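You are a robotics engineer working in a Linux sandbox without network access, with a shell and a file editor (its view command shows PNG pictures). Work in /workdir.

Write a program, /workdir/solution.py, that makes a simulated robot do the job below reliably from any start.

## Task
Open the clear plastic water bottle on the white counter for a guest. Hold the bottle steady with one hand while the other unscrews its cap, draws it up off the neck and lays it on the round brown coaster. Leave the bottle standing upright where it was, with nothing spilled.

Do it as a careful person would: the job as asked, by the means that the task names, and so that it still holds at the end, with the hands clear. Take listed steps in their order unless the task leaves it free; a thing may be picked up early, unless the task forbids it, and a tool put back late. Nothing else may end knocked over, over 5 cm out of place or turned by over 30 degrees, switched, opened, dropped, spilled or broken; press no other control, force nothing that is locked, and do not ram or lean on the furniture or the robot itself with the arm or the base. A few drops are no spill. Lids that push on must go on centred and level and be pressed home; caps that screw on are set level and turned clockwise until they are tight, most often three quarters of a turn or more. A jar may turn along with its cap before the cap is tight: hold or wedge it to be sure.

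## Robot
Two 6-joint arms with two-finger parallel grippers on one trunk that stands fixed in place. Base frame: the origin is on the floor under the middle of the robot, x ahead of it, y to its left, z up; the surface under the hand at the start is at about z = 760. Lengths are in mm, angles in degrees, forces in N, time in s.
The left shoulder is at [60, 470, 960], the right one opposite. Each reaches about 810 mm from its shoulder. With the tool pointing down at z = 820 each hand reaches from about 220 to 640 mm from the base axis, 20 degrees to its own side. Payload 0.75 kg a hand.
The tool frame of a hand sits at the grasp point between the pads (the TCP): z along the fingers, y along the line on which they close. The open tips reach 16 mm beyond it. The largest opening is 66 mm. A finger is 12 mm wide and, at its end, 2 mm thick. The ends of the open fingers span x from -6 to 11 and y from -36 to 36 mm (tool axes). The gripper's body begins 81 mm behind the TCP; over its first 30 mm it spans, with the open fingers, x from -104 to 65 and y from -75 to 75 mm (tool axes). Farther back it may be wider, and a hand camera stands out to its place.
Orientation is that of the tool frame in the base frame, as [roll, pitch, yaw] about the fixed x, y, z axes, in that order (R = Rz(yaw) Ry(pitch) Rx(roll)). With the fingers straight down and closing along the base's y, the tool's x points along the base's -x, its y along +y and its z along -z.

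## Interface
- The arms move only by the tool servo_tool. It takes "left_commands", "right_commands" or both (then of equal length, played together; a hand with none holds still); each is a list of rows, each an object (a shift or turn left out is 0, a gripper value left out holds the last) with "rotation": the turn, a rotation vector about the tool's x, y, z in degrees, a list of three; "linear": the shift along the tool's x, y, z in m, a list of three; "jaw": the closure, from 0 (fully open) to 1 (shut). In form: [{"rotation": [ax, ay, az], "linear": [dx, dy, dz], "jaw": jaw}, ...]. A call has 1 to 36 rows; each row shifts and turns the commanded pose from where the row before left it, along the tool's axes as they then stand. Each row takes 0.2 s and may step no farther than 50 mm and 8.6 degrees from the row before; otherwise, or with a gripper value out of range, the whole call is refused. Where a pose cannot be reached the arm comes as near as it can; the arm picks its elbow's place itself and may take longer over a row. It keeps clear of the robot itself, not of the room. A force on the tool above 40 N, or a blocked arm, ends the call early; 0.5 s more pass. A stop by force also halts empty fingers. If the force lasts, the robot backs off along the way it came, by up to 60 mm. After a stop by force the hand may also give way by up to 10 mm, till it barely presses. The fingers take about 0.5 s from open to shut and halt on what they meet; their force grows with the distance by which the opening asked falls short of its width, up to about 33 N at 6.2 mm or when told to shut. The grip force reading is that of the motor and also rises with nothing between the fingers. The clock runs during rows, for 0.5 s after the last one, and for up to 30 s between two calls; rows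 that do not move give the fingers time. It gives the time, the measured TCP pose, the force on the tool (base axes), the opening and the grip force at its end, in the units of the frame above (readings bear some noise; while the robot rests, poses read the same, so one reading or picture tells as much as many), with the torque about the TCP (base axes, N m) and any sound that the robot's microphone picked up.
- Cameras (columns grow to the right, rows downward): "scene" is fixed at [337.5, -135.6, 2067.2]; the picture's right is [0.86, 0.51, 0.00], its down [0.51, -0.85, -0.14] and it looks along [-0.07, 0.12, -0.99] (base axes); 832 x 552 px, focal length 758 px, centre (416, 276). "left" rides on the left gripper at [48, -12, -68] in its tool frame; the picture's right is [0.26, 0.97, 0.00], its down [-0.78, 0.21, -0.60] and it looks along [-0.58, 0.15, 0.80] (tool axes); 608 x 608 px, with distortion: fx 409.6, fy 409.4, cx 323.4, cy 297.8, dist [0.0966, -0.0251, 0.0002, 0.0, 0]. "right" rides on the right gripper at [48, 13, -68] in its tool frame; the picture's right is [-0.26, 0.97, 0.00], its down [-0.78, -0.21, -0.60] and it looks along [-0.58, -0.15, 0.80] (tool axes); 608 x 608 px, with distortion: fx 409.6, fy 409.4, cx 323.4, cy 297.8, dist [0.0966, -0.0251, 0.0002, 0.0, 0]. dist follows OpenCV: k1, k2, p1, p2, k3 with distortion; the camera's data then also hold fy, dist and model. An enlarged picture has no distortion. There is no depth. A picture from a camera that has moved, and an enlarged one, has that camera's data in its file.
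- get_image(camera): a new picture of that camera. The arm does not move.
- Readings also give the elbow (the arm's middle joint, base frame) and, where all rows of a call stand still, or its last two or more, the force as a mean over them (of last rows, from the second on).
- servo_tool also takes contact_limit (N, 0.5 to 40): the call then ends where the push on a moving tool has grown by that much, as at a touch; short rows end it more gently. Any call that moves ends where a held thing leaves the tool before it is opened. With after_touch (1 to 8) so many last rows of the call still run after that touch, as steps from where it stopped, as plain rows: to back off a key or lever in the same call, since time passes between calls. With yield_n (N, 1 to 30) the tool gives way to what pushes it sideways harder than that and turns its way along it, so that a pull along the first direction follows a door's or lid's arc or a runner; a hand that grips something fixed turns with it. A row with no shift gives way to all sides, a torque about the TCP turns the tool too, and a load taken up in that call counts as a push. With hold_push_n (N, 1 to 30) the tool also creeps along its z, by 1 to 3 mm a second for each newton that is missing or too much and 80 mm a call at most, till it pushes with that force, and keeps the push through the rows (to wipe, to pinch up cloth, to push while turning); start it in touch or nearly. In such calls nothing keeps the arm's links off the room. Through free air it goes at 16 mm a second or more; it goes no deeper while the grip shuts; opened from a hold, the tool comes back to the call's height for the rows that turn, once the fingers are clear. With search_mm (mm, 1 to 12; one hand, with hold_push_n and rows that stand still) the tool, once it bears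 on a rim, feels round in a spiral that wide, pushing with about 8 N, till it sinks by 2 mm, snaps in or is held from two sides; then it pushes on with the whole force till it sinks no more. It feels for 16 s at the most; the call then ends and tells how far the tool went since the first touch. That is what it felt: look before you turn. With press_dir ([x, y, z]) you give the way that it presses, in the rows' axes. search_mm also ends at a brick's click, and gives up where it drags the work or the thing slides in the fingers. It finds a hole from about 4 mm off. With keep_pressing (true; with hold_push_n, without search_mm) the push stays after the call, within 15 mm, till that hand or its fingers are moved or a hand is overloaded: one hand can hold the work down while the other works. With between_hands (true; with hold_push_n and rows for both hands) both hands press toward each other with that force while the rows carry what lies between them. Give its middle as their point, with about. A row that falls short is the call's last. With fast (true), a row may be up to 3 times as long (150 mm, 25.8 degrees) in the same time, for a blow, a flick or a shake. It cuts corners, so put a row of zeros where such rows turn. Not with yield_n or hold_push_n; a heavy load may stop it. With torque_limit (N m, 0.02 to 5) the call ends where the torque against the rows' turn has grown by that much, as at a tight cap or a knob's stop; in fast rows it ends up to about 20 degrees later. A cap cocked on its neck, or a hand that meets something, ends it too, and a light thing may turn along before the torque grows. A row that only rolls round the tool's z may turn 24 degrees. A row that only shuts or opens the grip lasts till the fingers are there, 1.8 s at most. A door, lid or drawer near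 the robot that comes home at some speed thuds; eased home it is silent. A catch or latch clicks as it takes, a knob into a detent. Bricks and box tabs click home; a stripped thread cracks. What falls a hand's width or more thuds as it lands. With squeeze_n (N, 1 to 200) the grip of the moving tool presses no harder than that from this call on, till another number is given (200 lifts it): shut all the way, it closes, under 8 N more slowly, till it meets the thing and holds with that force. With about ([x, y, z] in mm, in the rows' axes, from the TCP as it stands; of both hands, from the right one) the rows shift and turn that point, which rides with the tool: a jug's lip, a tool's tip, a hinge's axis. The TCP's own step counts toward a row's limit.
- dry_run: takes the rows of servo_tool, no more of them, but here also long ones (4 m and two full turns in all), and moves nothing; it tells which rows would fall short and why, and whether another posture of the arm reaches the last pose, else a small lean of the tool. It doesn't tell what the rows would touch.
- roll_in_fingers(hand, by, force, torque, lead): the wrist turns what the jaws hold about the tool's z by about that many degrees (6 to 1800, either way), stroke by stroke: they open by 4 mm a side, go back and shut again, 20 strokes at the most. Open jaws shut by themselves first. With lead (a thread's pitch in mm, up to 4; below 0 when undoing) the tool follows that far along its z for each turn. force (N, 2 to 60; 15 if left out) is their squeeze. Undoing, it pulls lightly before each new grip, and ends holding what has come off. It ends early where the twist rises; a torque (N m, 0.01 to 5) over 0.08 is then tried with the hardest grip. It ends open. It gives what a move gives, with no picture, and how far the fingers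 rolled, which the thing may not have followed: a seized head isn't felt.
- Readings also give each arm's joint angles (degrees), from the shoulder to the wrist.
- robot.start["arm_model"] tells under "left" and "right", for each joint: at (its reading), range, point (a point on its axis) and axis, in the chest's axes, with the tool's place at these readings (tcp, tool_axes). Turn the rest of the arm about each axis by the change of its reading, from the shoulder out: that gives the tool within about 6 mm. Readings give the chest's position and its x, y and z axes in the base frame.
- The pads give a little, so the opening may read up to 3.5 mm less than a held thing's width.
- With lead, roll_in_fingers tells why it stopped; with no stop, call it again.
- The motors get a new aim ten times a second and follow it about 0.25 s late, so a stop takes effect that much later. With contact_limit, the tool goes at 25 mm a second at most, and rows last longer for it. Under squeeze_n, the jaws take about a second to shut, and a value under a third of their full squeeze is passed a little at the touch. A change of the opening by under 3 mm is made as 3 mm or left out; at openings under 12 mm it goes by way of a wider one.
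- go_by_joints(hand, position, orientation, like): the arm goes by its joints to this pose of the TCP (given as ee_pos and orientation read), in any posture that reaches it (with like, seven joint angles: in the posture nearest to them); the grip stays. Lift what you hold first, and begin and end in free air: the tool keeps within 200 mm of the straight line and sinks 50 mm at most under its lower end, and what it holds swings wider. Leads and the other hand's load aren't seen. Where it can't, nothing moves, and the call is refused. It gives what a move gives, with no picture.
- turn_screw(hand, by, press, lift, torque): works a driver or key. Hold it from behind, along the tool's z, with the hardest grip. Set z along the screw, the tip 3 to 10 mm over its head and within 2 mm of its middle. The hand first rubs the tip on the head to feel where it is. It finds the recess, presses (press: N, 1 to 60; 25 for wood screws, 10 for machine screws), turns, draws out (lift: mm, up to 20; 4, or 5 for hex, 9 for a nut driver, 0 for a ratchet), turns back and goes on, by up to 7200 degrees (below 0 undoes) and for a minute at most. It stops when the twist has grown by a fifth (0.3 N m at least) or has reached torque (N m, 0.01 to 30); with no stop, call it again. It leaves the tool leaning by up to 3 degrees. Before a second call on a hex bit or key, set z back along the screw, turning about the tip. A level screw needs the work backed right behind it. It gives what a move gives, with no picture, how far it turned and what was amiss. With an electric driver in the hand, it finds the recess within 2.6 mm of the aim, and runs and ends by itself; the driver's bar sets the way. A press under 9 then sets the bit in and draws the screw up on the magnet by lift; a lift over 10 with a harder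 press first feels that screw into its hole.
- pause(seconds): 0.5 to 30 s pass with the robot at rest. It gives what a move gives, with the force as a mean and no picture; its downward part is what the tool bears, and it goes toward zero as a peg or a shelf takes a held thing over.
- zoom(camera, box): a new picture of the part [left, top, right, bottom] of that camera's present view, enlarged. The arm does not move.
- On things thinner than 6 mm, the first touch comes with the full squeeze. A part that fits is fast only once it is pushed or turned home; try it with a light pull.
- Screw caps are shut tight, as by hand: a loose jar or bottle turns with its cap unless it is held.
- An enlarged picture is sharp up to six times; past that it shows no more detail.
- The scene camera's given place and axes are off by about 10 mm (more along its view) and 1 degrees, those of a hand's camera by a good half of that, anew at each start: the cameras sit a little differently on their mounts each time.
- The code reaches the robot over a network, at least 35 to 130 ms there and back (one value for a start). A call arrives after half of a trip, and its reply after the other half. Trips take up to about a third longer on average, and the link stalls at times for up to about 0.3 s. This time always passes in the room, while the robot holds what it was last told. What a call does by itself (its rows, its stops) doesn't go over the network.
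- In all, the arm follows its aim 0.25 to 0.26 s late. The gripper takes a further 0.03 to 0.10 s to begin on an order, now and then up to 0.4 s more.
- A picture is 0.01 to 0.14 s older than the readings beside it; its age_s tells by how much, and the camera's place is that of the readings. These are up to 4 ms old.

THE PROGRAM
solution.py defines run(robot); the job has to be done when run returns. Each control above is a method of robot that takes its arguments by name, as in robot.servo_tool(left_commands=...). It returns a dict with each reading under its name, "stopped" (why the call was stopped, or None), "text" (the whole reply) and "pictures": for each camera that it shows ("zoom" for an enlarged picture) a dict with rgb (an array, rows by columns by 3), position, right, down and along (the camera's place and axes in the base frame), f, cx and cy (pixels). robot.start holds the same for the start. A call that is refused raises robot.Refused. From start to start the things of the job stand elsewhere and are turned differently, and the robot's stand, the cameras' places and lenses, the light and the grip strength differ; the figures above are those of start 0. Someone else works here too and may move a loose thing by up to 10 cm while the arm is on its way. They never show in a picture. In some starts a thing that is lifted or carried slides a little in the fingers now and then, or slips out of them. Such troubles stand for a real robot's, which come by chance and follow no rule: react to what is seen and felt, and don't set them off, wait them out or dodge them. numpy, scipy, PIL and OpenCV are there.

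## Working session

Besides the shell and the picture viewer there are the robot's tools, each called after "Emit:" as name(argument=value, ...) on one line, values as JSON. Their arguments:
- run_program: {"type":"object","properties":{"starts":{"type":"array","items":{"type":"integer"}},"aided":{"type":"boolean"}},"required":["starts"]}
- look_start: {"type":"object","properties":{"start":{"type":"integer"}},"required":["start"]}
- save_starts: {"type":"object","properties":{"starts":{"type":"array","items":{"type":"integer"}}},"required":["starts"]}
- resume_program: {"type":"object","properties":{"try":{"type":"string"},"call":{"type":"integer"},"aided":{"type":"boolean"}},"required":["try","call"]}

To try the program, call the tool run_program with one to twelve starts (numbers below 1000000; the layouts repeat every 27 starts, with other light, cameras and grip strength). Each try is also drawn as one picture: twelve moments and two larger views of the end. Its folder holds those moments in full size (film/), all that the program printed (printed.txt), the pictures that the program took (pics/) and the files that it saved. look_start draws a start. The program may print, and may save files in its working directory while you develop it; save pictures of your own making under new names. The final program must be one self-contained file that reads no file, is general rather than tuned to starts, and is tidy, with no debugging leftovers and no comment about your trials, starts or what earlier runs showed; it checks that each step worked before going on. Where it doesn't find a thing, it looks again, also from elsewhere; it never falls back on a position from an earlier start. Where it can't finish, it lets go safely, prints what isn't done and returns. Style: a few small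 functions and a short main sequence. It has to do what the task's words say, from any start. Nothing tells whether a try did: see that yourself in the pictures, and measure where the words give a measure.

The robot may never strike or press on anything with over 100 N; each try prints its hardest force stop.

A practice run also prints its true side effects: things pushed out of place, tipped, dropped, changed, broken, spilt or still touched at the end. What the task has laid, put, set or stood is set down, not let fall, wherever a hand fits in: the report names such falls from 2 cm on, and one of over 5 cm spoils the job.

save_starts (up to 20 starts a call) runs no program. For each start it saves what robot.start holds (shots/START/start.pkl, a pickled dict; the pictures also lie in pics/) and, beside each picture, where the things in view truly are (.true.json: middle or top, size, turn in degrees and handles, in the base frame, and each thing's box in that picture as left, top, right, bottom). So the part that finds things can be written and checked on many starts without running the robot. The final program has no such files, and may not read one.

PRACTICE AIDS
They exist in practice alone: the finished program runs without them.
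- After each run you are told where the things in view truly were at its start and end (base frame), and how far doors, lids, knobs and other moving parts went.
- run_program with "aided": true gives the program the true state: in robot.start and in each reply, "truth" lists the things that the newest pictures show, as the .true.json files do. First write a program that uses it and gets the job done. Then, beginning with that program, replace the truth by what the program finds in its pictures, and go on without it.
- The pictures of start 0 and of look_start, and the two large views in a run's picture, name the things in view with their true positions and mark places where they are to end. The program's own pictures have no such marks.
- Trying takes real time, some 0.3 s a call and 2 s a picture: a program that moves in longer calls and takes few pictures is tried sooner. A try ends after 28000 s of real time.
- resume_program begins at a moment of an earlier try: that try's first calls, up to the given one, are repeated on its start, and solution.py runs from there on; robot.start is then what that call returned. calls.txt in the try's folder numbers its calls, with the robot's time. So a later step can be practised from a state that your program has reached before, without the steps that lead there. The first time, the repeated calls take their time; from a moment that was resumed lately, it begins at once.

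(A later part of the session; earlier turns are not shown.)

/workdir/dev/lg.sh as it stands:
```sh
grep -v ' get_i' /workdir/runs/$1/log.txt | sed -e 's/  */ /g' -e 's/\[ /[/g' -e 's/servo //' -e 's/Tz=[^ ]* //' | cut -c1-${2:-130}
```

Emit:
run_program(starts=[0,2,4,17,14,13,16,19,21,24,18,10], aided=true)

```text
start 0: the program ran to its end; ended at 135 s after 81 calls; force stops 0; side effects: none; picture: runs/014_start0/film.png
truly, at the start (base frame, mm): water bottle middle [331.0, 37.0, 866.0], turned 2.0 degrees; coaster middle [374.0, -167.0, 763.0], turned 149.0 degrees; lid middle [331.0, 37.0, 970.0], turned 2.0 degrees; used clear glass middle [550.0, 230.0, 819.0], turned 0.0 degrees
truly, at the end (base frame, mm): water bottle middle [331.0, 30.0, 866.0], turned 8.0 degrees; coaster middle [375.0, -166.0, 763.0], turned 149.0 degrees; lid middle [378.0, -173.0, 772.0], turned -117.0 degrees; used clear glass middle [550.0, 230.0, 819.0], turned 0.0 degrees
Done: the bottle is open and its cap lies on the coaster.

start 2: the program ran to its end; ended at 307 s after 2030 calls; force stops 0; side effects: none; picture: runs/014_start2/film.png
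truly, at the start (base frame, mm): water bottle middle [372.0, 156.0, 866.0], turned -178.0 degrees; coaster middle [420.0, -250.0, 763.0], turned 165.0 degrees; lid middle [372.0, 156.0, 970.0], turned -178.0 degrees; amber glass middle [590.0, 370.0, 821.0], turned 20.0 degrees; used clear glass middle [600.0, 230.0, 819.0], turned 0.0 degrees
truly, at the end (base frame, mm): water bottle middle [371.0, 153.0, 866.0], turned -179.0 degrees; coaster middle [420.0, -250.0, 763.0], turned 165.0 degrees; lid middle [371.0, 153.0, 973.0], turned 113.0 degrees; amber glass middle [590.0, 370.0, 821.0], turned 20.0 degrees; used clear glass middle [600.0, 230.0, 819.0], turned 0.0 degrees
truly, parts that move: top right drawer unit drawer slides from 0 (shut) to 455 (open) mm: 0 at the start, 0 to 0 on the way, 0 at the end
[303] trouble: there is no way down for the cap
[518] trouble: there is no way down for the cap
[733] trouble: there is no way down for the cap
[948] trouble: there is no way down for the cap
[1163] trouble: there is no way down for the cap
[1378] trouble: there is no way down for the cap
[1593] trouble: there is no way down for the cap
[1808] trouble: there is no way down for the cap
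[2023] trouble: there is no way down for the cap
Not done: the cap is not on the coaster, as there is no way down for the cap.

start 4: the program ran to its end; ended at 159 s after 254 calls; force stops 0; side effects: none; picture: runs/014_start4/film.png
truly, at the start (base frame, mm): water bottle middle [573.0, 3.0, 866.0], turned 75.0 degrees; coaster middle [626.0, -141.0, 763.0], turned -96.0 degrees; lid middle [573.0, 3.0, 970.0], turned 75.0 degrees
truly, at the end (base frame, mm): water bottle middle [565.0, -6.0, 866.0], turned 88.0 degrees; coaster middle [626.0, -141.0, 763.0], turned -96.0 degrees; lid middle [547.0, -146.0, 766.0], turned -33.0 degrees
truly, parts that move: top right drawer unit drawer slides from 0 (shut) to 455 (open) mm: 0 at the start, 0 to 0 on the way, 0 at the end
[118] trouble: there is no way down for the cap
[134] trouble: there is no way down for the cap
[150] trouble: there is no way down for the cap
[166] trouble: there is no way down for the cap
[182] trouble: there is no way down for the cap
[198] trouble: there is no way down for the cap
[214] trouble: there is no way down for the cap
[230] trouble: there is no way down for the cap
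[246] trouble: there is no way down for the cap
Not done: the cap is not on the coaster, as there is no way down for the cap.

start 17: the program ran to its end; ended at 156 s after 120 calls; force stops 0; side effects: none; picture: runs/014_start17/film.png
truly, at the start (base frame, mm): water bottle middle [316.0, 182.0, 866.0], turned -99.0 degrees; coaster middle [438.0, 124.0, 763.0], turned -107.0 degrees; lid middle [316.0, 182.0, 970.0], turned -99.0 degrees; used clear glass middle [262.0, 516.0, 819.0], turned 45.0 degrees
truly, at the end (base frame, mm): water bottle middle [311.0, 177.0, 866.0], turned -99.0 degrees; coaster middle [438.0, 124.0, 763.0], turned -107.0 degrees; lid middle [311.0, 177.0, 973.0], turned -149.0 degrees; used clear glass middle [262.0, 516.0, 819.0], turned 45.0 degrees
truly, parts that move: top right drawer unit drawer slides from 0 (shut) to 455 (open) mm: 0 at the start, 0 to 0 on the way, 0 at the end; second right drawer unit drawer slides from 0 (shut) to 455 (open) mm: 0 at the start, 0 to 0 on the way, 0 at the end
[96] trouble: there is no way down for the cap
[98] trouble: there is no way down for the cap
[100] trouble: there is no way down for the cap
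[102] trouble: there is no way down for the cap
[104] trouble: there is no way down for the cap
[106] trouble: there is no way down for the cap
[108] trouble: there is no way down for the cap
[110] trouble: there is no way down for the cap
[112] trouble: there is no way down for the cap
Not done: the cap is not on the coaster, as there is no way down for the cap.

start 14: the program ran to its end; ended at 289 s after 2144 calls; force stops 0; side effects: spare water/cap on the floor; picture: runs/014_start14/film.png
truly, at the start (base frame, mm): water bottle middle [415.0, 138.0, 866.0], turned 43.0 degrees; coaster middle [282.0, -269.0, 763.0], turned 101.0 degrees; lid middle [415.0, 138.0, 970.0], turned 43.0 degrees; amber glass middle [540.0, 320.0, 821.0], turned 20.0 degrees; used clear glass middle [550.0, 180.0, 819.0], turned 0.0 degrees
truly, at the end (base frame, mm): water bottle middle [416.0, 139.0, 866.0], turned 47.0 degrees; coaster middle [282.0, -269.0, 763.0], turned 101.0 degrees; amber glass middle [540.0, 320.0, 821.0], turned 20.0 degrees; used clear glass middle [550.0, 180.0, 819.0], turned 0.0 degrees
truly, parts that move: top right drawer unit drawer slides from 0 (shut) to 455 (open) mm: 0 at the start, 0 to 0 on the way, 0 at the end
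[313] trouble: there is no way down for the cap
[541] trouble: there is no way down for the cap
[769] trouble: there is no way down for the cap
[997] trouble: there is no way down for the cap
[1225] trouble: there is no way down for the cap
[1453] trouble: there is no way down for the cap
[1681] trouble: there is no way down for the cap
[1909] trouble: there is no way down for the cap
[2137] trouble: there is no way down for the cap
Not done: the cap is not on the coaster, as there is no way down for the cap.

start 13: the program ran to its end; ended at 220 s after 1240 calls; force stops 0; side effects: none; picture: runs/014_start13/film.png
truly, at the start (base frame, mm): water bottle middle [340.0, 103.0, 866.0], turned 64.0 degrees; coaster middle [277.0, -113.0, 763.0], turned 16.0 degrees; lid middle [340.0, 103.0, 970.0], turned 64.0 degrees; amber glass middle [540.0, 320.0, 821.0], turned 20.0 degrees; used clear glass middle [550.0, 180.0, 819.0], turned 0.0 degrees
truly, at the end (base frame, mm): water bottle middle [331.0, 104.0, 866.0], turned 70.0 degrees; coaster middle [277.0, -113.0, 763.0], turned 16.0 degrees; lid middle [223.0, -23.0, 766.0], turned 165.0 degrees; amber glass middle [540.0, 320.0, 821.0], turned 20.0 degrees; used clear glass middle [550.0, 180.0, 819.0], turned 0.0 degrees
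truly, parts that move: top right drawer unit drawer slides from 0 (shut) to 455 (open) mm: 0 at the start, 0 to 0 on the way, 0 at the end
[217] trouble: there is no way down for the cap
[344] trouble: there is no way down for the cap
[471] trouble: there is no way down for the cap
[598] trouble: there is no way down for the cap
[725] trouble: there is no way down for the cap
[852] trouble: there is no way down for the cap
[979] trouble: there is no way down for the cap
[1106] trouble: there is no way down for the cap
[1233] trouble: there is no way down for the cap
Not done: the cap is not on the coaster, as there is no way down for the cap.

start 16: the program ran to its end; ended at 239 s after 1604 calls; force stops 0; side effects: none; picture: runs/014_start16/film.png
truly, at the start (base frame, mm): water bottle middle [412.0, 68.0, 866.0], turned -66.0 degrees; coaster middle [307.0, -259.0, 763.0], turned 178.0 degrees; lid middle [412.0, 68.0, 970.0], turned -66.0 degrees; amber glass middle [590.0, 270.0, 821.0], turned 20.0 degrees; used clear glass middle [600.0, 130.0, 819.0], turned 0.0 degrees
truly, at the end (base frame, mm): water bottle middle [409.0, 63.0, 866.0], turned -67.0 degrees; coaster middle [307.0, -259.0, 763.0], turned 178.0 degrees; lid middle [313.0, 216.0, 766.0], turned 1.0 degrees; amber glass middle [590.0, 270.0, 821.0], turned 20.0 degrees; used clear glass middle [600.0, 130.0, 819.0], turned 0.0 degrees
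truly, parts that move: top right drawer unit drawer slides from 0 (shut) to 455 (open) mm: 0 at the start, 0 to 0 on the way, 0 at the end
[236] trouble: there is no way down for the cap
[406] trouble: there is no way down for the cap
[576] trouble: there is no way down for the cap
[746] trouble: there is no way down for the cap
[916] trouble: there is no way down for the cap
[1086] trouble: there is no way down for the cap
[1256] trouble: there is no way down for the cap
[1426] trouble: there is no way down for the cap
[1596] trouble: there is no way down for the cap
Not done: the cap is not on the coaster, as there is no way down for the cap.

start 19: the program ran to its end; ended at 235 s after 1542 calls; force stops 0; side effects: none; picture: runs/014_start19/film.png
truly, at the start (base frame, mm): water bottle middle [393.0, 139.0, 866.0], turned -136.0 degrees; coaster middle [456.0, -200.0, 763.0], turned -95.0 degrees; lid middle [393.0, 139.0, 970.0], turned -136.0 degrees; amber glass middle [590.0, 320.0, 821.0], turned 20.0 degrees; used clear glass middle [600.0, 180.0, 819.0], turned 0.0 degrees
truly, at the end (base frame, mm): water bottle middle [394.0, 136.0, 866.0], turned -136.0 degrees; coaster middle [456.0, -200.0, 763.0], turned -95.0 degrees; lid middle [450.0, 156.0, 766.0], turned 12.0 degrees; amber glass middle [590.0, 320.0, 821.0], turned 20.0 degrees; used clear glass middle [600.0, 180.0, 819.0], turned 0.0 degrees
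truly, parts that move: top right drawer unit drawer slides from 0 (shut) to 455 (open) mm: 0 at the start, 0 to 0 on the way, 0 at the end
[247] trouble: there is no way down for the cap
[408] trouble: there is no way down for the cap
[569] trouble: there is no way down for the cap
[730] trouble: there is no way down for the cap
[891] trouble: there is no way down for the cap
[1052] trouble: there is no way down for the cap
[1213] trouble: there is no way down for the cap
[1374] trouble: there is no way down for the cap
[1535] trouble: there is no way down for the cap
Not done: the cap is not on the coaster, as there is no way down for the cap.

start 21: the program ran to its end; ended at 162 s after 644 calls; force stops 0; side effects: spare water/cap on the floor; spare water/cap was dropped, not set down; picture: runs/014_start21/film.png
truly, at the start (base frame, mm): water bottle middle [311.0, 126.0, 866.0], turned -129.0 degrees; coaster middle [350.0, -39.0, 763.0], turned -58.0 degrees; lid middle [311.0, 126.0, 970.0], turned -129.0 degrees; amber glass middle [540.0, 320.0, 821.0], turned 20.0 degrees; used clear glass middle [550.0, 180.0, 819.0], turned 0.0 degrees; paper plate middle [710.0, 260.0, 768.0], turned 0.0 degrees
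truly, at the end (base frame, mm): water bottle middle [295.0, 142.0, 866.0], turned -132.0 degrees; coaster middle [350.0, -39.0, 763.0], turned -58.0 degrees; amber glass middle [540.0, 320.0, 821.0], turned 20.0 degrees; used clear glass middle [550.0, 180.0, 819.0], turned 0.0 degrees; paper plate middle [710.0, 260.0, 768.0], turned 0.0 degrees
[140] trouble: there is no way down for the cap
[202] trouble: there is no way down for the cap
[264] trouble: there is no way down for the cap
[326] trouble: there is no way down for the cap
[388] trouble: there is no way down for the cap
[450] trouble: there is no way down for the cap
[512] trouble: there is no way down for the cap
[574] trouble: there is no way down for the cap
[636] trouble: there is no way down for the cap
Not done: the cap is not on the coaster, as there is no way down for the cap.

start 24: the program ran to its end; ended at 173 s after 1515 calls; force stops 0; side effects: spare water/cap on the floor; picture: runs/014_start24/film.png
truly, at the start (base frame, mm): water bottle middle [470.0, -34.0, 866.0], turned 129.0 degrees; coaster middle [408.0, -356.0, 763.0], turned 54.0 degrees; lid middle [470.0, -34.0, 970.0], turned 129.0 degrees; used clear glass middle [600.0, 130.0, 819.0], turned 0.0 degrees
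truly, at the end (base frame, mm): water bottle middle [466.0, -42.0, 866.0], turned 129.0 degrees; coaster middle [408.0, -356.0, 763.0], turned 54.0 degrees; used clear glass middle [600.0, 130.0, 819.0], turned 0.0 degrees
truly, parts that move: top right drawer unit drawer slides from 0 (shut) to 455 (open) mm: 0 at the start, 0 to 0 on the way, 0 at the end; second right drawer unit drawer slides from 0 (shut) to 455 (open) mm: 0 at the start, 0 to 0 on the way, 0 at the end
[227] trouble: there is no way down for the cap
[387] trouble: there is no way down for the cap
[547] trouble: there is no way down for the cap
[707] trouble: there is no way down for the cap
[867] trouble: there is no way down for the cap
[1027] trouble: there is no way down for the cap
[1187] trouble: there is no way down for the cap
[1347] trouble: there is no way down for the cap
[1507] trouble: there is no way down for the cap
Not done: the cap is not on the coaster, as there is no way down for the cap.

start 18: the program ran to its end; ended at 385 s after 295 calls; force stops 0; side effects: coaster was pushed out of place; picture: runs/014_start18/film.png
truly, at the start (base frame, mm): water bottle middle [490.0, -88.0, 866.0], turned -37.0 degrees; coaster middle [370.0, -163.0, 763.0], turned 13.0 degrees; lid middle [490.0, -88.0, 970.0], turned -37.0 degrees; used clear glass middle [600.0, 130.0, 819.0], turned 0.0 degrees
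truly, at the end (base frame, mm): water bottle middle [490.0, -89.0, 866.0], turned -36.0 degrees; coaster middle [403.0, -255.0, 763.0], turned 23.0 degrees; lid middle [378.0, -265.0, 772.0], turned 173.0 degrees; used clear glass middle [600.0, 130.0, 819.0], turned 0.0 degrees
truly, parts that move: top right drawer unit drawer slides from 0 (shut) to 455 (open) mm: 0 at the start, 0 to 0 on the way, 0 at the end
Not done: the cap is not on the coaster, as it was not seen there.

start 10: the program ran to its end; ended at 140 s after 89 calls; force stops 0; side effects: none; picture: runs/014_start10/film.png
truly, at the start (base frame, mm): water bottle middle [418.0, -76.0, 866.0], turned 6.0 degrees; coaster middle [312.0, -281.0, 763.0], turned 86.0 degrees; lid middle [418.0, -76.0, 970.0], turned 6.0 degrees; used clear glass middle [600.0, 180.0, 819.0], turned 0.0 degrees
truly, at the end (base frame, mm): water bottle middle [416.0, -79.0, 866.0], turned 6.0 degrees; coaster middle [311.0, -278.0, 763.0], turned 86.0 degrees; lid middle [300.0, -275.0, 772.0], turned -99.0 degrees; used clear glass middle [600.0, 180.0, 819.0], turned 0.0 degrees
truly, parts that move: top right drawer unit drawer slides from 0 (shut) to 455 (open) mm: 0 at the start, 0 to 0 on the way, 0 at the end
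Done: the bottle is open and its cap lies on the coaster.
```

```bash
cd /workdir && for s in 2 4 17 14 13 16 19 21 24; do echo "== $s"; grep -m1 -B3 -A1 ' dry_r' runs/014_start$s/log.txt | sed 's/  */ /g' | cut -c1-520; done
```

```text
== 2
86 servo rx16 t=127 p=[373.9 139.8 994.9] F=[-16 -20 -1] Tz=-0.24 o=30.4 g=31.8 | w [370 152 867] y-179 t0 | l [368 150 980] y116 t1 
87 servo rx15 hold_push_n=2 t=130 p=[ 374.9 140.9 1023.9] F=[-10 -13 -6] Tz=-0.17 o=30.4 g=31.3 | w [370 152 867] y-179 t0 | l [ 370 152 1009] y116 t2 
88 servo rx7 hold_push_n=2 t=132 p=[ 375. 141.1 1042.9] F=[ -9 -14 -7] Tz=-0.2 o=30.4 g=32.4 | w [370 152 867] y-179 t0 | l [ 370 152 1028] y116 t2 
89 dry_r rx13 | w [370 152 867] y-179 t0 | l [ 370 152 1028] y116 t2 right hand would fall short: row 2, 3, 4 (row 2: the arm is stretched; short by 28.0 mm and 0.0 degrees; another posture of the arm reaches the last pose)
90 dry_r rx14 | w [370 152 867] y-179 t0 | l [ 370 152 1028] y116 t2 right hand would fall short: row 2, 3, 4 (row 2: the arm is stretched; short by 28.0 mm and 0.0 degrees; another posture of the arm reaches the last pose)
== 4
100 servo rx12 t=130 p=[567.5 -17.2 990.6] F=[-15 -7 1] Tz=-0.28 o=30.5 g=32.8 | w [563 -6 867] y87 t1 | l [562 -5 975] y2 t1 
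101 servo rx15 hold_push_n=2 t=133 p=[ 567.9 -18.4 1009.7] F=[ 2 2 -7] Tz=-0.27 o=30.5 g=32.6 | w [565 -4 867] y87 t1 | l [563 -7 993] y2 t2 
102 servo rx7 hold_push_n=2 t=135 p=[ 569.1 -19.6 1024.2] F=[ 2 2 -8] Tz=-0.27 o=30.5 g=32.8 | w [565 -4 867] y87 t2 | l [ 565 -8 1008] y2 t2 
103 dry_r rx11 | w [565 -4 867] y87 t2 | l [ 565 -8 1008] y2 t2 right hand would fall short: row 2, 3, 4, 5, 6, 7 (row 2: the arm is stretched; short by 6.0 mm and 0.0 degrees; another posture of the arm reaches the last pose)
104 dry_r rx10 | w [565 -4 867] y87 t2 | l [ 565 -8 1008] y2 t2 right hand would fall short: row 2, 3, 4 (row 2: the arm is stretched; short by 6.0 mm and 0.0 degrees; another posture of the arm reaches the last pose)
== 17
92 servo rx2 jaw=1.00 t=131 p=[319. 167.9 976.7] F=[-3 -7 3] Tz=-0.16 o=30.6 g=32.9 | w [314 177 867] y-100 t3 | l [319 178 974] y158 t3 
93 servo rx16 t=135 p=[324.5 168. 991.4] F=[-13 -22 0] Tz=-0.16 o=30.6 g=32.8 | w [315 178 867] y-99 t2 | l [318 179 981] y-152 t4 
94 servo rx15 hold_push_n=2 t=139 p=[ 325.5 170.2 1027. ] F=[-12 -23 -7] Tz=-0.16 o=30.6 g=32.4 | w [315 178 867] y-99 t3 | l [ 321 180 1016] y-152 t5 
95 dry_r rx9 | w [315 178 867] y-99 t3 | l [ 321 180 1016] y-152 t5 right hand would fall short: row 2, 3, 4 (row 2: the arm is stretched; short by 69.0 mm and 0.0 degrees; another posture of the arm reaches the last pose)
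96 dry_r rx9 | w [315 178 867] y-99 t3 | l [ 321 180 1016] y-152 t5 right hand would fall short: row 2, 3 (row 2: the arm is stretched; short by 69.0 mm and 0.0 degrees; another posture of the arm reaches the last pose)
== 14
83 servo rx16 t=113 p=[418.6 122.5 997.7] F=[-14 -15 1] Tz=-0.25 o=30.3 g=29.3 | w [413 137 867] y47 t3 | l [413 133 980] y-40 t2 
84 servo rx15 hold_push_n=2 t=116 p=[ 420.3 124.1 1021.6] F=[-6 -5 -5] Tz=-0.22 o=30.3 g=29.4 | w [413 137 867] y47 t3 | l [ 416 132 1002] y-40 t1 
85 servo rx7 hold_push_n=2 t=118 p=[ 420.6 124.4 1035.4] F=[-3 -2 -7] Tz=-0.24 o=30.3 g=29.7 | w [413 137 867] y47 t2 | l [ 417 132 1015] y-40 t2 
86 dry_r rx14 | w [413 137 867] y47 t2 | l [ 417 132 1015] y-40 t2 right hand would fall short: row 2 (row 2: the arm is stretched; short by 40.0 mm and 1.0 degrees; another posture of the arm reaches the last pose)
87 dry_r rx14 | w [413 138 867] y47 t2 | l [ 417 132 1015] y-40 t2 right hand would fall short: row 2 (row 2: the arm is stretched; short by 40.0 mm and 1.0 degrees; another posture of the arm reaches the last pose)
== 13
88 servo rx16 t=126 p=[332.2 98.7 992.9] F=[-10 -18 -2] Tz=-0.13 o=30.4 g=32.3 | w [334 100 868] y70 t4 | l [337 93 982] y32 t4 
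89 servo rx15 hold_push_n=2 t=130 p=[ 330. 98.1 1010.2] F=[-2 -6 -8] Tz=-0.1 o=30.4 g=32.6 | w [334 100 868] y70 t4 | l [335 91 999] y32 t6 
90 servo rx15 hold_push_n=2 t=133 p=[ 323.9 97.1 1042.2] F=[ 1 1 -9] Tz=-0.12 o=30.4 g=32.3 | w [334 100 868] y70 t4 | l [ 329 89 1031] y32 t7 
91 dry_r rx12 | w [334 100 868] y70 t4 | l [ 329 89 1031] y32 t7 right hand would fall short: row 3, 4 (row 3: the arm is stretched; short by 59.0 mm and 1.0 degrees; another posture of the arm reaches the last pose)
92 dry_r rx12 | w [334 100 868] y70 t4 | l [ 329 89 1031] y32 t7 right hand would fall short: row 3, 4 (row 3: the arm is stretched; short by 59.0 mm and 1.0 degrees; another posture of the arm reaches the last pose)
== 16
64 servo rx20 t=93 p=[403.9 56.1 986.9] F=[-13 -15 -4] Tz=-0.23 o=30.6 g=27.8 | w [406 60 867] y-67 t1 | l [404 60 974] y-145 t2 
65 servo rx15 hold_push_n=2 t=97 p=[ 400. 56.6 1012.2] F=[ -8 -10 -7] Tz=-0.16 o=30.6 g=28.0 | w [407 61 867] y-67 t1 | l [400 61 999] y-145 t0 
66 servo rx7 hold_push_n=2 t=99 p=[ 399.2 56.5 1027. ] F=[-8 -8 -8] Tz=-0.2 o=30.6 g=27.5 | w [407 61 867] y-67 t1 | l [ 399 61 1014] y-145 t0 
67 dry_r rx12 | w [407 61 867] y-67 t1 | l [ 399 61 1014] y-145 t0 right hand would fall short: row 2 (row 2: the arm is stretched; short by 23.0 mm and 0.0 degrees; another posture of the arm reaches the last pose)
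68 dry_r rx12 | w [407 61 867] y-67 t1 | l [ 399 61 1014] y-145 t0 right hand would fall short: row 2 (row 2: the arm is stretched; short by 23.0 mm and 0.0 degrees; another posture of the arm reaches the last pose)
== 19
84 servo rx16 t=124 p=[396.7 123.7 997.2] F=[-14 -16 1] Tz=-0.26 o=30.4 g=32.2 | w [393 135 867] y-136 t0 | l [392 132 979] y-178 t2 
85 servo rx15 hold_push_n=2 t=128 p=[ 398.4 122.9 1017.5] F=[-6 -8 -8] Tz=-0.24 o=30.6 g=32.3 | w [393 135 867] y-136 t0 | l [394 130 999] y-178 t1 
86 servo rx7 hold_push_n=2 t=130 p=[ 398.7 122.3 1031.1] F=[-4 -3 -8] Tz=-0.23 o=30.6 g=31.8 | w [393 135 866] y-136 t0 | l [ 395 129 1012] y-178 t1 
87 dry_r rx12 | w [393 135 866] y-136 t0 | l [ 395 129 1012] y-178 t1 right hand would fall short: row 2, 3 (row 2: the arm is stretched; short by 58.0 mm and 1.0 degrees; another posture of the arm reaches the last pose)
88 dry_r rx12 | w [393 135 866] y-136 t0 | l [ 395 129 1012] y-178 t1 right hand would fall short: row 2, 3 (row 2: the arm is stretched; short by 58.0 mm and 1.0 degrees; another posture of the arm reaches the last pose)
== 21
76 servo rx16 t=110 p=[313.6 111.9 991.8] F=[-11 -17 -1] Tz=-0.21 o=31.7 g=31.9 | w [304 129 869] y-132 t9 | l [314 112 982] y-170 t9 
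77 servo rx15 hold_push_n=2 t=114 p=[ 311.2 109. 1011.4] F=[-6 -9 -7] Tz=-0.2 o=31.7 g=31.8 | w [304 129 869] y-132 t8 | l [ 311 108 1001] y-170 t10 
78 servo rx7 hold_push_n=2 t=116 p=[ 310.8 108.6 1026.5] F=[-5 -8 -8] Tz=-0.16 o=31.7 g=31.4 | w [304 129 869] y-132 t8 | l [ 311 107 1016] y-170 t10 
79 dry_r rx10 | w [304 129 869] y-132 t8 | l [ 311 107 1016] y-170 t10 right hand would fall short: row 2 (row 2: the arm is stretched; short by 30.0 mm and 1.0 degrees; another posture of the arm reaches the last pose)
80 dry_r rx10 | w [304 129 869] y-132 t8 | l [ 311 107 1016] y-170 t10 right hand would fall short: row 2 (row 2: the arm is stretched; short by 30.0 mm and 1.0 degrees; another posture of the arm reaches the last pose)
== 24
65 servo rx20 t=92 p=[462.9 -35.6 983.5] F=[-14 -10 -1] Tz=-0.21 o=30.4 g=33.2 | w [465 -41 867] y129 t1 | l [465 -39 974] y58 t2 head pan, tilt: [-15.1, 41.7]
66 servo rx15 hold_push_n=2 t=95 p=[ 461.6 -37.2 1005.2] F=[-9 -7 -6] Tz=-0.12 o=30.4 g=33.2 | w [466 -40 867] y129 t2 | l [463 -41 995] y59 t2 head pan, tilt: [-15.1, 41.7]
67 servo rx7 hold_push_n=2 t=97 p=[ 461.1 -37.2 1018.8] F=[-8 -5 -8] Tz=-0.15 o=30.4 g=32.8 | w [466 -40 867] y129 t2 | l [ 462 -41 1009] y59 t2 head pan, tilt: [-15.1, 41.7]
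68 dry_r rx11 | w [466 -40 867] y129 t2 | l [ 462 -41 1009] y59 t2 right hand would fall short: row 2 (row 2: the arm is stretched; short by 35.0 mm and 0.0 degrees; another posture of the arm reaches the last pose)
69 dry_r rx12 | w [466 -40 867] y129 t2 | l [ 462 -41 1009] y59 t2 right hand would fall short: row 2 (row 2: the arm is stretched; short by 35.0 mm and 0.0 degrees; another posture of the arm reaches the last pose)
```

```bash
cd /workdir && sh dev/lg.sh 014_start18 140 | grep -v fit_ | sed -n '/way_down/,$p' | head -75
```

```text
 # way_down (16.6, 30)
70 rx13 t=103 p=[278.8 -181.5 1041.1] F=[7 13 2] o=30.4 g=32.3 | w [490 -89 867] y-36 t0 | l [283 -172 1029] y175 t6 
71 rx7 t=105 p=[273. -182.1 887.2] F=[0 1 6] o=30.1 g=33.0 | w [490 -89 867] y-36 t0 | l [271 -171 870] y177 t3 
 # find_coaster [368.7 -181.6 756.7]
73 rx6 t=107 p=[362. -182.5 792.4] F=[-9 -7 10] o=30.1 g=33.1 | w [490 -89 867] y-36 t0 | l [353 -170 773] y179 t3 
74 rx12 hold_push_n=2 t=110 p=[364.9 -180.2 792.1] F=[-5 -6 8] o=30.1 g=32.6 | w [490 -89 867] y-36 t0 | l [356 -168 773] y179 t3 
75 rx2 jaw=0.35 t=111 p=[364.3 -181.2 790. ] F=[-2 -1 6] o=43.1 g=0.0 | w [490 -89 867] y-36 t0 | l [356 -168 772] y178 t0 
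76 rx4 t=113 p=[359.4 -187.5 813. ] F=[1 -1 -10] o=43.1 g=0.0 | w [490 -89 867] y-36 t0 | l [356 -168 772] y178 t0 
77 rx2 jaw=0.00 t=114 p=[360.3 -186.9 813.6] F=[4 3 -8] o=66.0 g=0.1 | w [490 -89 867] y-36 t0 | l [356 -168 772] y178 t0 
78 rx8 t=116 p=[331.7 -192.8 913.9] F=[9 11 -5] o=66.0 g=0.1 | w [490 -89 867] y-36 t0 | l [356 -168 772] y178 t0 
79 rx8 t=118 p=[329.9 -193.5 1085.9] F=[3 2 -8] o=66.0 g=0.0 | w [490 -89 867] y-36 t0 | l [356 -168 772] y178 t0 
80 go_by right t=120 p=[342.1 -238.3 1075.5] F=[-11 -8 -7] o=66.0 g=0.1 | w [490 -89 867] y-36 t0 | l [356 -168 772] y178 t0 
81 lx2 jaw=0.00 t=121 p=[483.5 -97.1 919.9] F=[1 1 2] o=66.0 g=0.1 | w [490 -89 866] y-36 t0 | l [356 -168 772] y178 t0 
82 lx8 t=123 p=[454. -35.7 936.8] F=[13 -13 -8] o=66.0 g=0.0 | w [490 -89 866] y-36 t0 | l [356 -168 772] y178 t0 
83 lx7 t=125 p=[456.4 -38.1 1086.4] F=[0 2 -9] o=66.0 g=0.1 | w [490 -89 866] y-36 t0 | l [356 -168 772] y178 t0 
84 go_by left t=128 p=[286.3 56.3 1071.1] F=[-6 14 -6] o=66.0 g=0.2 | w [490 -89 866] y-36 t0 | l [356 -168 772] y178 t0 
86 zoom scene | w [490 -89 866] y-36 t0 | l [356 -168 772] y178 t0 4.97 times; it has an f, cx and cy of its own
 # find_cap [345.5 -181.1 776. ]
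 # find_coaster [361.7 -149. 735.6]
 # survey ([345.5 -181.1 776. ], [361.7 -149. 735.6])
87 dry_r rx8 | w [490 -89 866] y-36 t0 | l [356 -168 772] y178 t0 every row is in reach
 # way_down (15.3, 30)
88 rx7 t=130 p=[265.1 -202.6 1035.4] F=[5 12 4] o=66.0 g=0.0 | w [490 -89 866] y-36 t0 | l [356 -168 772] y178 t0 
89 rx7 t=132 p=[263.3 -205.2 883.5] F=[1 1 7] o=66.0 g=0.0 | w [490 -89 866] y-36 t0 | l [356 -168 772] y178 t0 
90 rx1 t=133 p=[266.5 -204.9 862.3] F=[-6 -9 4] o=66.0 g=0.0 | w [490 -89 866] y-36 t0 | l [356 -168 772] y178 t0 
92 rx4 t=135 p=[341.4 -194. 809.2] F=[-7 -7 6] o=66.0 g=0.2 | w [490 -89 866] y-36 t0 | l [356 -168 772] y178 t0 
94 rx5 t=136 p=[369.4 -180.5 786.2] F=[-8 -7 11] o=66.0 g=0.1 | w [490 -89 866] y-36 t0 | l [358 -166 772] y178 t0 
96 rx2 jaw=1.00 t=138 p=[370. -179.2 785.2] F=[-4 -6 8] o=30.4 g=32.7 | w [490 -89 866] y-36 t0 | l [360 -166 773] y177 t0 
97 rx4 t=139 p=[351.4 -187.2 806.3] F=[8 8 -11] o=30.4 g=32.6 | w [490 -89 866] y-36 t0 | l [343 -175 794] y177 t2 
98 dry_r rx9 | w [490 -89 866] y-36 t0 | l [343 -175 794] y177 t2 every row is in reach
 # way_down (16.8, 30)
99 rx13 t=142 p=[284.5 -168.2 1043.2] F=[8 13 2] o=30.4 g=32.6 | w [490 -89 866] y-36 t0 | l [286 -159 1034] y176 t3 
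100 rx7 t=144 p=[278.1 -176.6 888.4] F=[2 0 6] o=30.4 g=32.7 | w [490 -89 866] y-36 t0 | l [274 -165 877] y178 t2 
 # find_coaster [378.2 -194.4 755.7]
102 rx6 t=146 p=[368.6 -198.7 788.3] F=[-7 -6 7] o=30.4 g=33.2 | w [490 -89 866] y-36 t0 | l [358 -186 775] y179 t2 
103 rx12 hold_push_n=2 t=149 p=[370.3 -197.9 785.8] F=[-7 -5 6] o=30.4 g=33.0 | w [490 -89 866] y-36 t0 | l [360 -185 773] y179 t2 
104 rx5 hold_push_n=2 t=151 p=[371.2 -197.5 785.7] F=[-7 -6 10] o=30.4 g=33.2 | w [490 -89 866] y-36 t0 | l [360 -185 773] y179 t1 
105 rx2 jaw=0.35 t=152 p=[372. -197.8 785.9] F=[-6 -5 8] o=43.1 g=0.1 | w [490 -89 866] y-36 t0 | l [360 -181 772] y180 t0 
106 rx4 t=153 p=[366.6 -202.8 808.8] F=[1 -2 -10] o=43.4 g=0.0 | w [490 -89 866] y-36 t0 | l [357 -185 772] y-180 t0 
107 rx2 jaw=0.00 t=154 p=[367.3 -203. 809.3] F=[2 -2 -9] o=66.0 g=0.1 | w [490 -89 866] y-36 t0 | l [357 -185 772] y-180 t0 
108 rx8 t=157 p=[340.3 -206.8 909.7] F=[10 10 -5] o=66.0 g=0.1 | w [490 -89 866] y-36 t0 | l [357 -185 772] y-180 t0 
109 rx8 t=159 p=[340.2 -205. 1086.2] F=[2 2 -7] o=66.0 g=0.0 | w [490 -89 866] y-36 t0 | l [357 -185 772] y-180 t0 
110 go_by right t=160 p=[341.5 -238.5 1076.1] F=[-11 -9 -8] o=66.0 g=0.0 | w [490 -89 866] y-36 t0 | l [357 -185 772] y-180 t0 
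112 zoom scene | w [490 -89 866] y-36 t0 | l [357 -185 772] y-180 t0 4.98 times; it has an f, cx and cy of its own
 # find_cap [347.3 -197.8 776. ]
 # find_coaster [364.2 -156.7 732.4]
 # survey ([347.3 -197.8 776. ], [364.2 -156.7 732.4])
113 dry_r rx8 | w [490 -89 866] y-36 t0 | l [357 -185 772] y-180 t0 every row is in reach
 # way_down (13.4, 30)
114 rx7 t=162 p=[267.6 -216.5 1036.4] F=[6 11 5] o=66.0 g=0.0 | w [490 -89 866] y-36 t0 | l [357 -185 772] y-180 t0 
115 rx7 t=164 p=[265.2 -218.4 882.7] F=[1 1 7] o=66.0 g=0.0 | w [490 -89 866] y-36 t0 | l [357 -185 772] y-180 t0 
116 rx1 t=165 p=[267.9 -218.5 862.9] F=[-5 -4 5] o=66.0 g=0.1 | w [490 -89 866] y-36 t0 | l [357 -185 772] y-180 t0 
118 rx4 t=166 p=[340.7 -212.4 807.1] F=[-8 -6 7] o=66.0 g=0.0 | w [490 -89 866] y-36 t0 | l [357 -185 772] y-180 t0 
120 rx5 t=168 p=[371.7 -197. 786.1] F=[-7 -10 10] o=66.0 g=0.0 | w [490 -89 866] y-36 t0 | l [360 -182 772] y-180 t0 
122 rx2 jaw=1.00 t=170 p=[373. -196.1 785.5] F=[-2 -4 8] o=30.4 g=32.9 | w [490 -89 866] y-36 t0 | l [362 -183 773] y178 t1 
123 rx4 t=171 p=[352.5 -204.4 805.9] F=[9 9 -11] o=30.4 g=32.9 | w [490 -89 866] y-36 t0 | l [344 -192 794] y177 t2 
124 dry_r rx9 | w [490 -89 866] y-36 t0 | l [344 -193 794] y177 t2 every row is in reach
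 # way_down (15.8, 30)
125 rx13 t=174 p=[286.7 -174.5 1044.1] F=[8 12 2] o=30.4 g=32.9 | w [490 -89 866] y-36 t0 | l [289 -166 1035] y177 t4 
126 rx7 t=176 p=[280.1 -182.8 888.8] F=[2 1 6] o=30.4 g=32.0 | w [490 -89 866] y-36 t0 | l [276 -172 877] y177 t5 
 # find_coaster [380.1 -203.1 756.1]
128 rx6 t=178 p=[370.9 -206.3 787.8] F=[-6 -5 6] o=30.4 g=32.8 | w [490 -89 866] y-36 t0 | l [360 -194 774] y179 t3 
129 rx12 hold_push_n=2 t=181 p=[373.1 -205. 786.8] F=[-8 -5 11] o=30.4 g=32.3 | w [490 -89 866] y-36 t0 | l [362 -193 773] y179 t3 
130 rx2 jaw=0.35 t=182 p=[372.5 -205.1 786.1] F=[-7 -8 8] o=43.1 g=0.0 | w [490 -89 866] y-36 t0 | l [361 -191 772] y179 t0 
131 rx4 t=184 p=[369.1 -209.9 809.1] F=[1 0 -10] o=43.4 g=0.0 | w [490 -89 866] y-36 t0 | l [360 -194 772] y180 t0 
132 rx2 jaw=0.00 t=185 p=[369.8 -209.2 811.2] F=[3 2 -8] o=66.0 g=0.0 | w [490 -89 866] y-36 t0 | l [360 -194 772] y180 t0 
133 rx8 t=187 p=[342. -213.5 911.1] F=[9 9 -7] o=66.0 g=0.0 | w [490 -89 866] y-36 t0 | l [360 -194 772] y180 t0 
134 rx8 t=189 p=[342.8 -212.5 1085.7] F=[3 1 -8] o=66.0 g=0.1 | w [490 -89 866] y-36 t0 | l [360 -194 772] y180 t0 
135 go_by right t=190 p=[342.2 -238.8 1075.6] F=[-12 -9 -8] o=66.0 g=0.1 | w [490 -89 866] y-36 t0 | l [360 -194 772] y180 t0 
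137 zoom scene | w [490 -89 866] y-36 t0 | l [360 -194 772] y180 t0 4.97 times; it has an f, cx and cy of its own
 # find_cap [349.9 -206.7 776. ]
 # find_coaster [369.4 -175.3 737.3]
 # survey ([349.9 -206.7 776. ], [369.4 -175.3 737.3])
138 dry_r rx8 | w [490 -89 866] y-36 t0 | l [360 -194 772] y180 t0 every row is in reach
 # way_down (12.2, 30)
```

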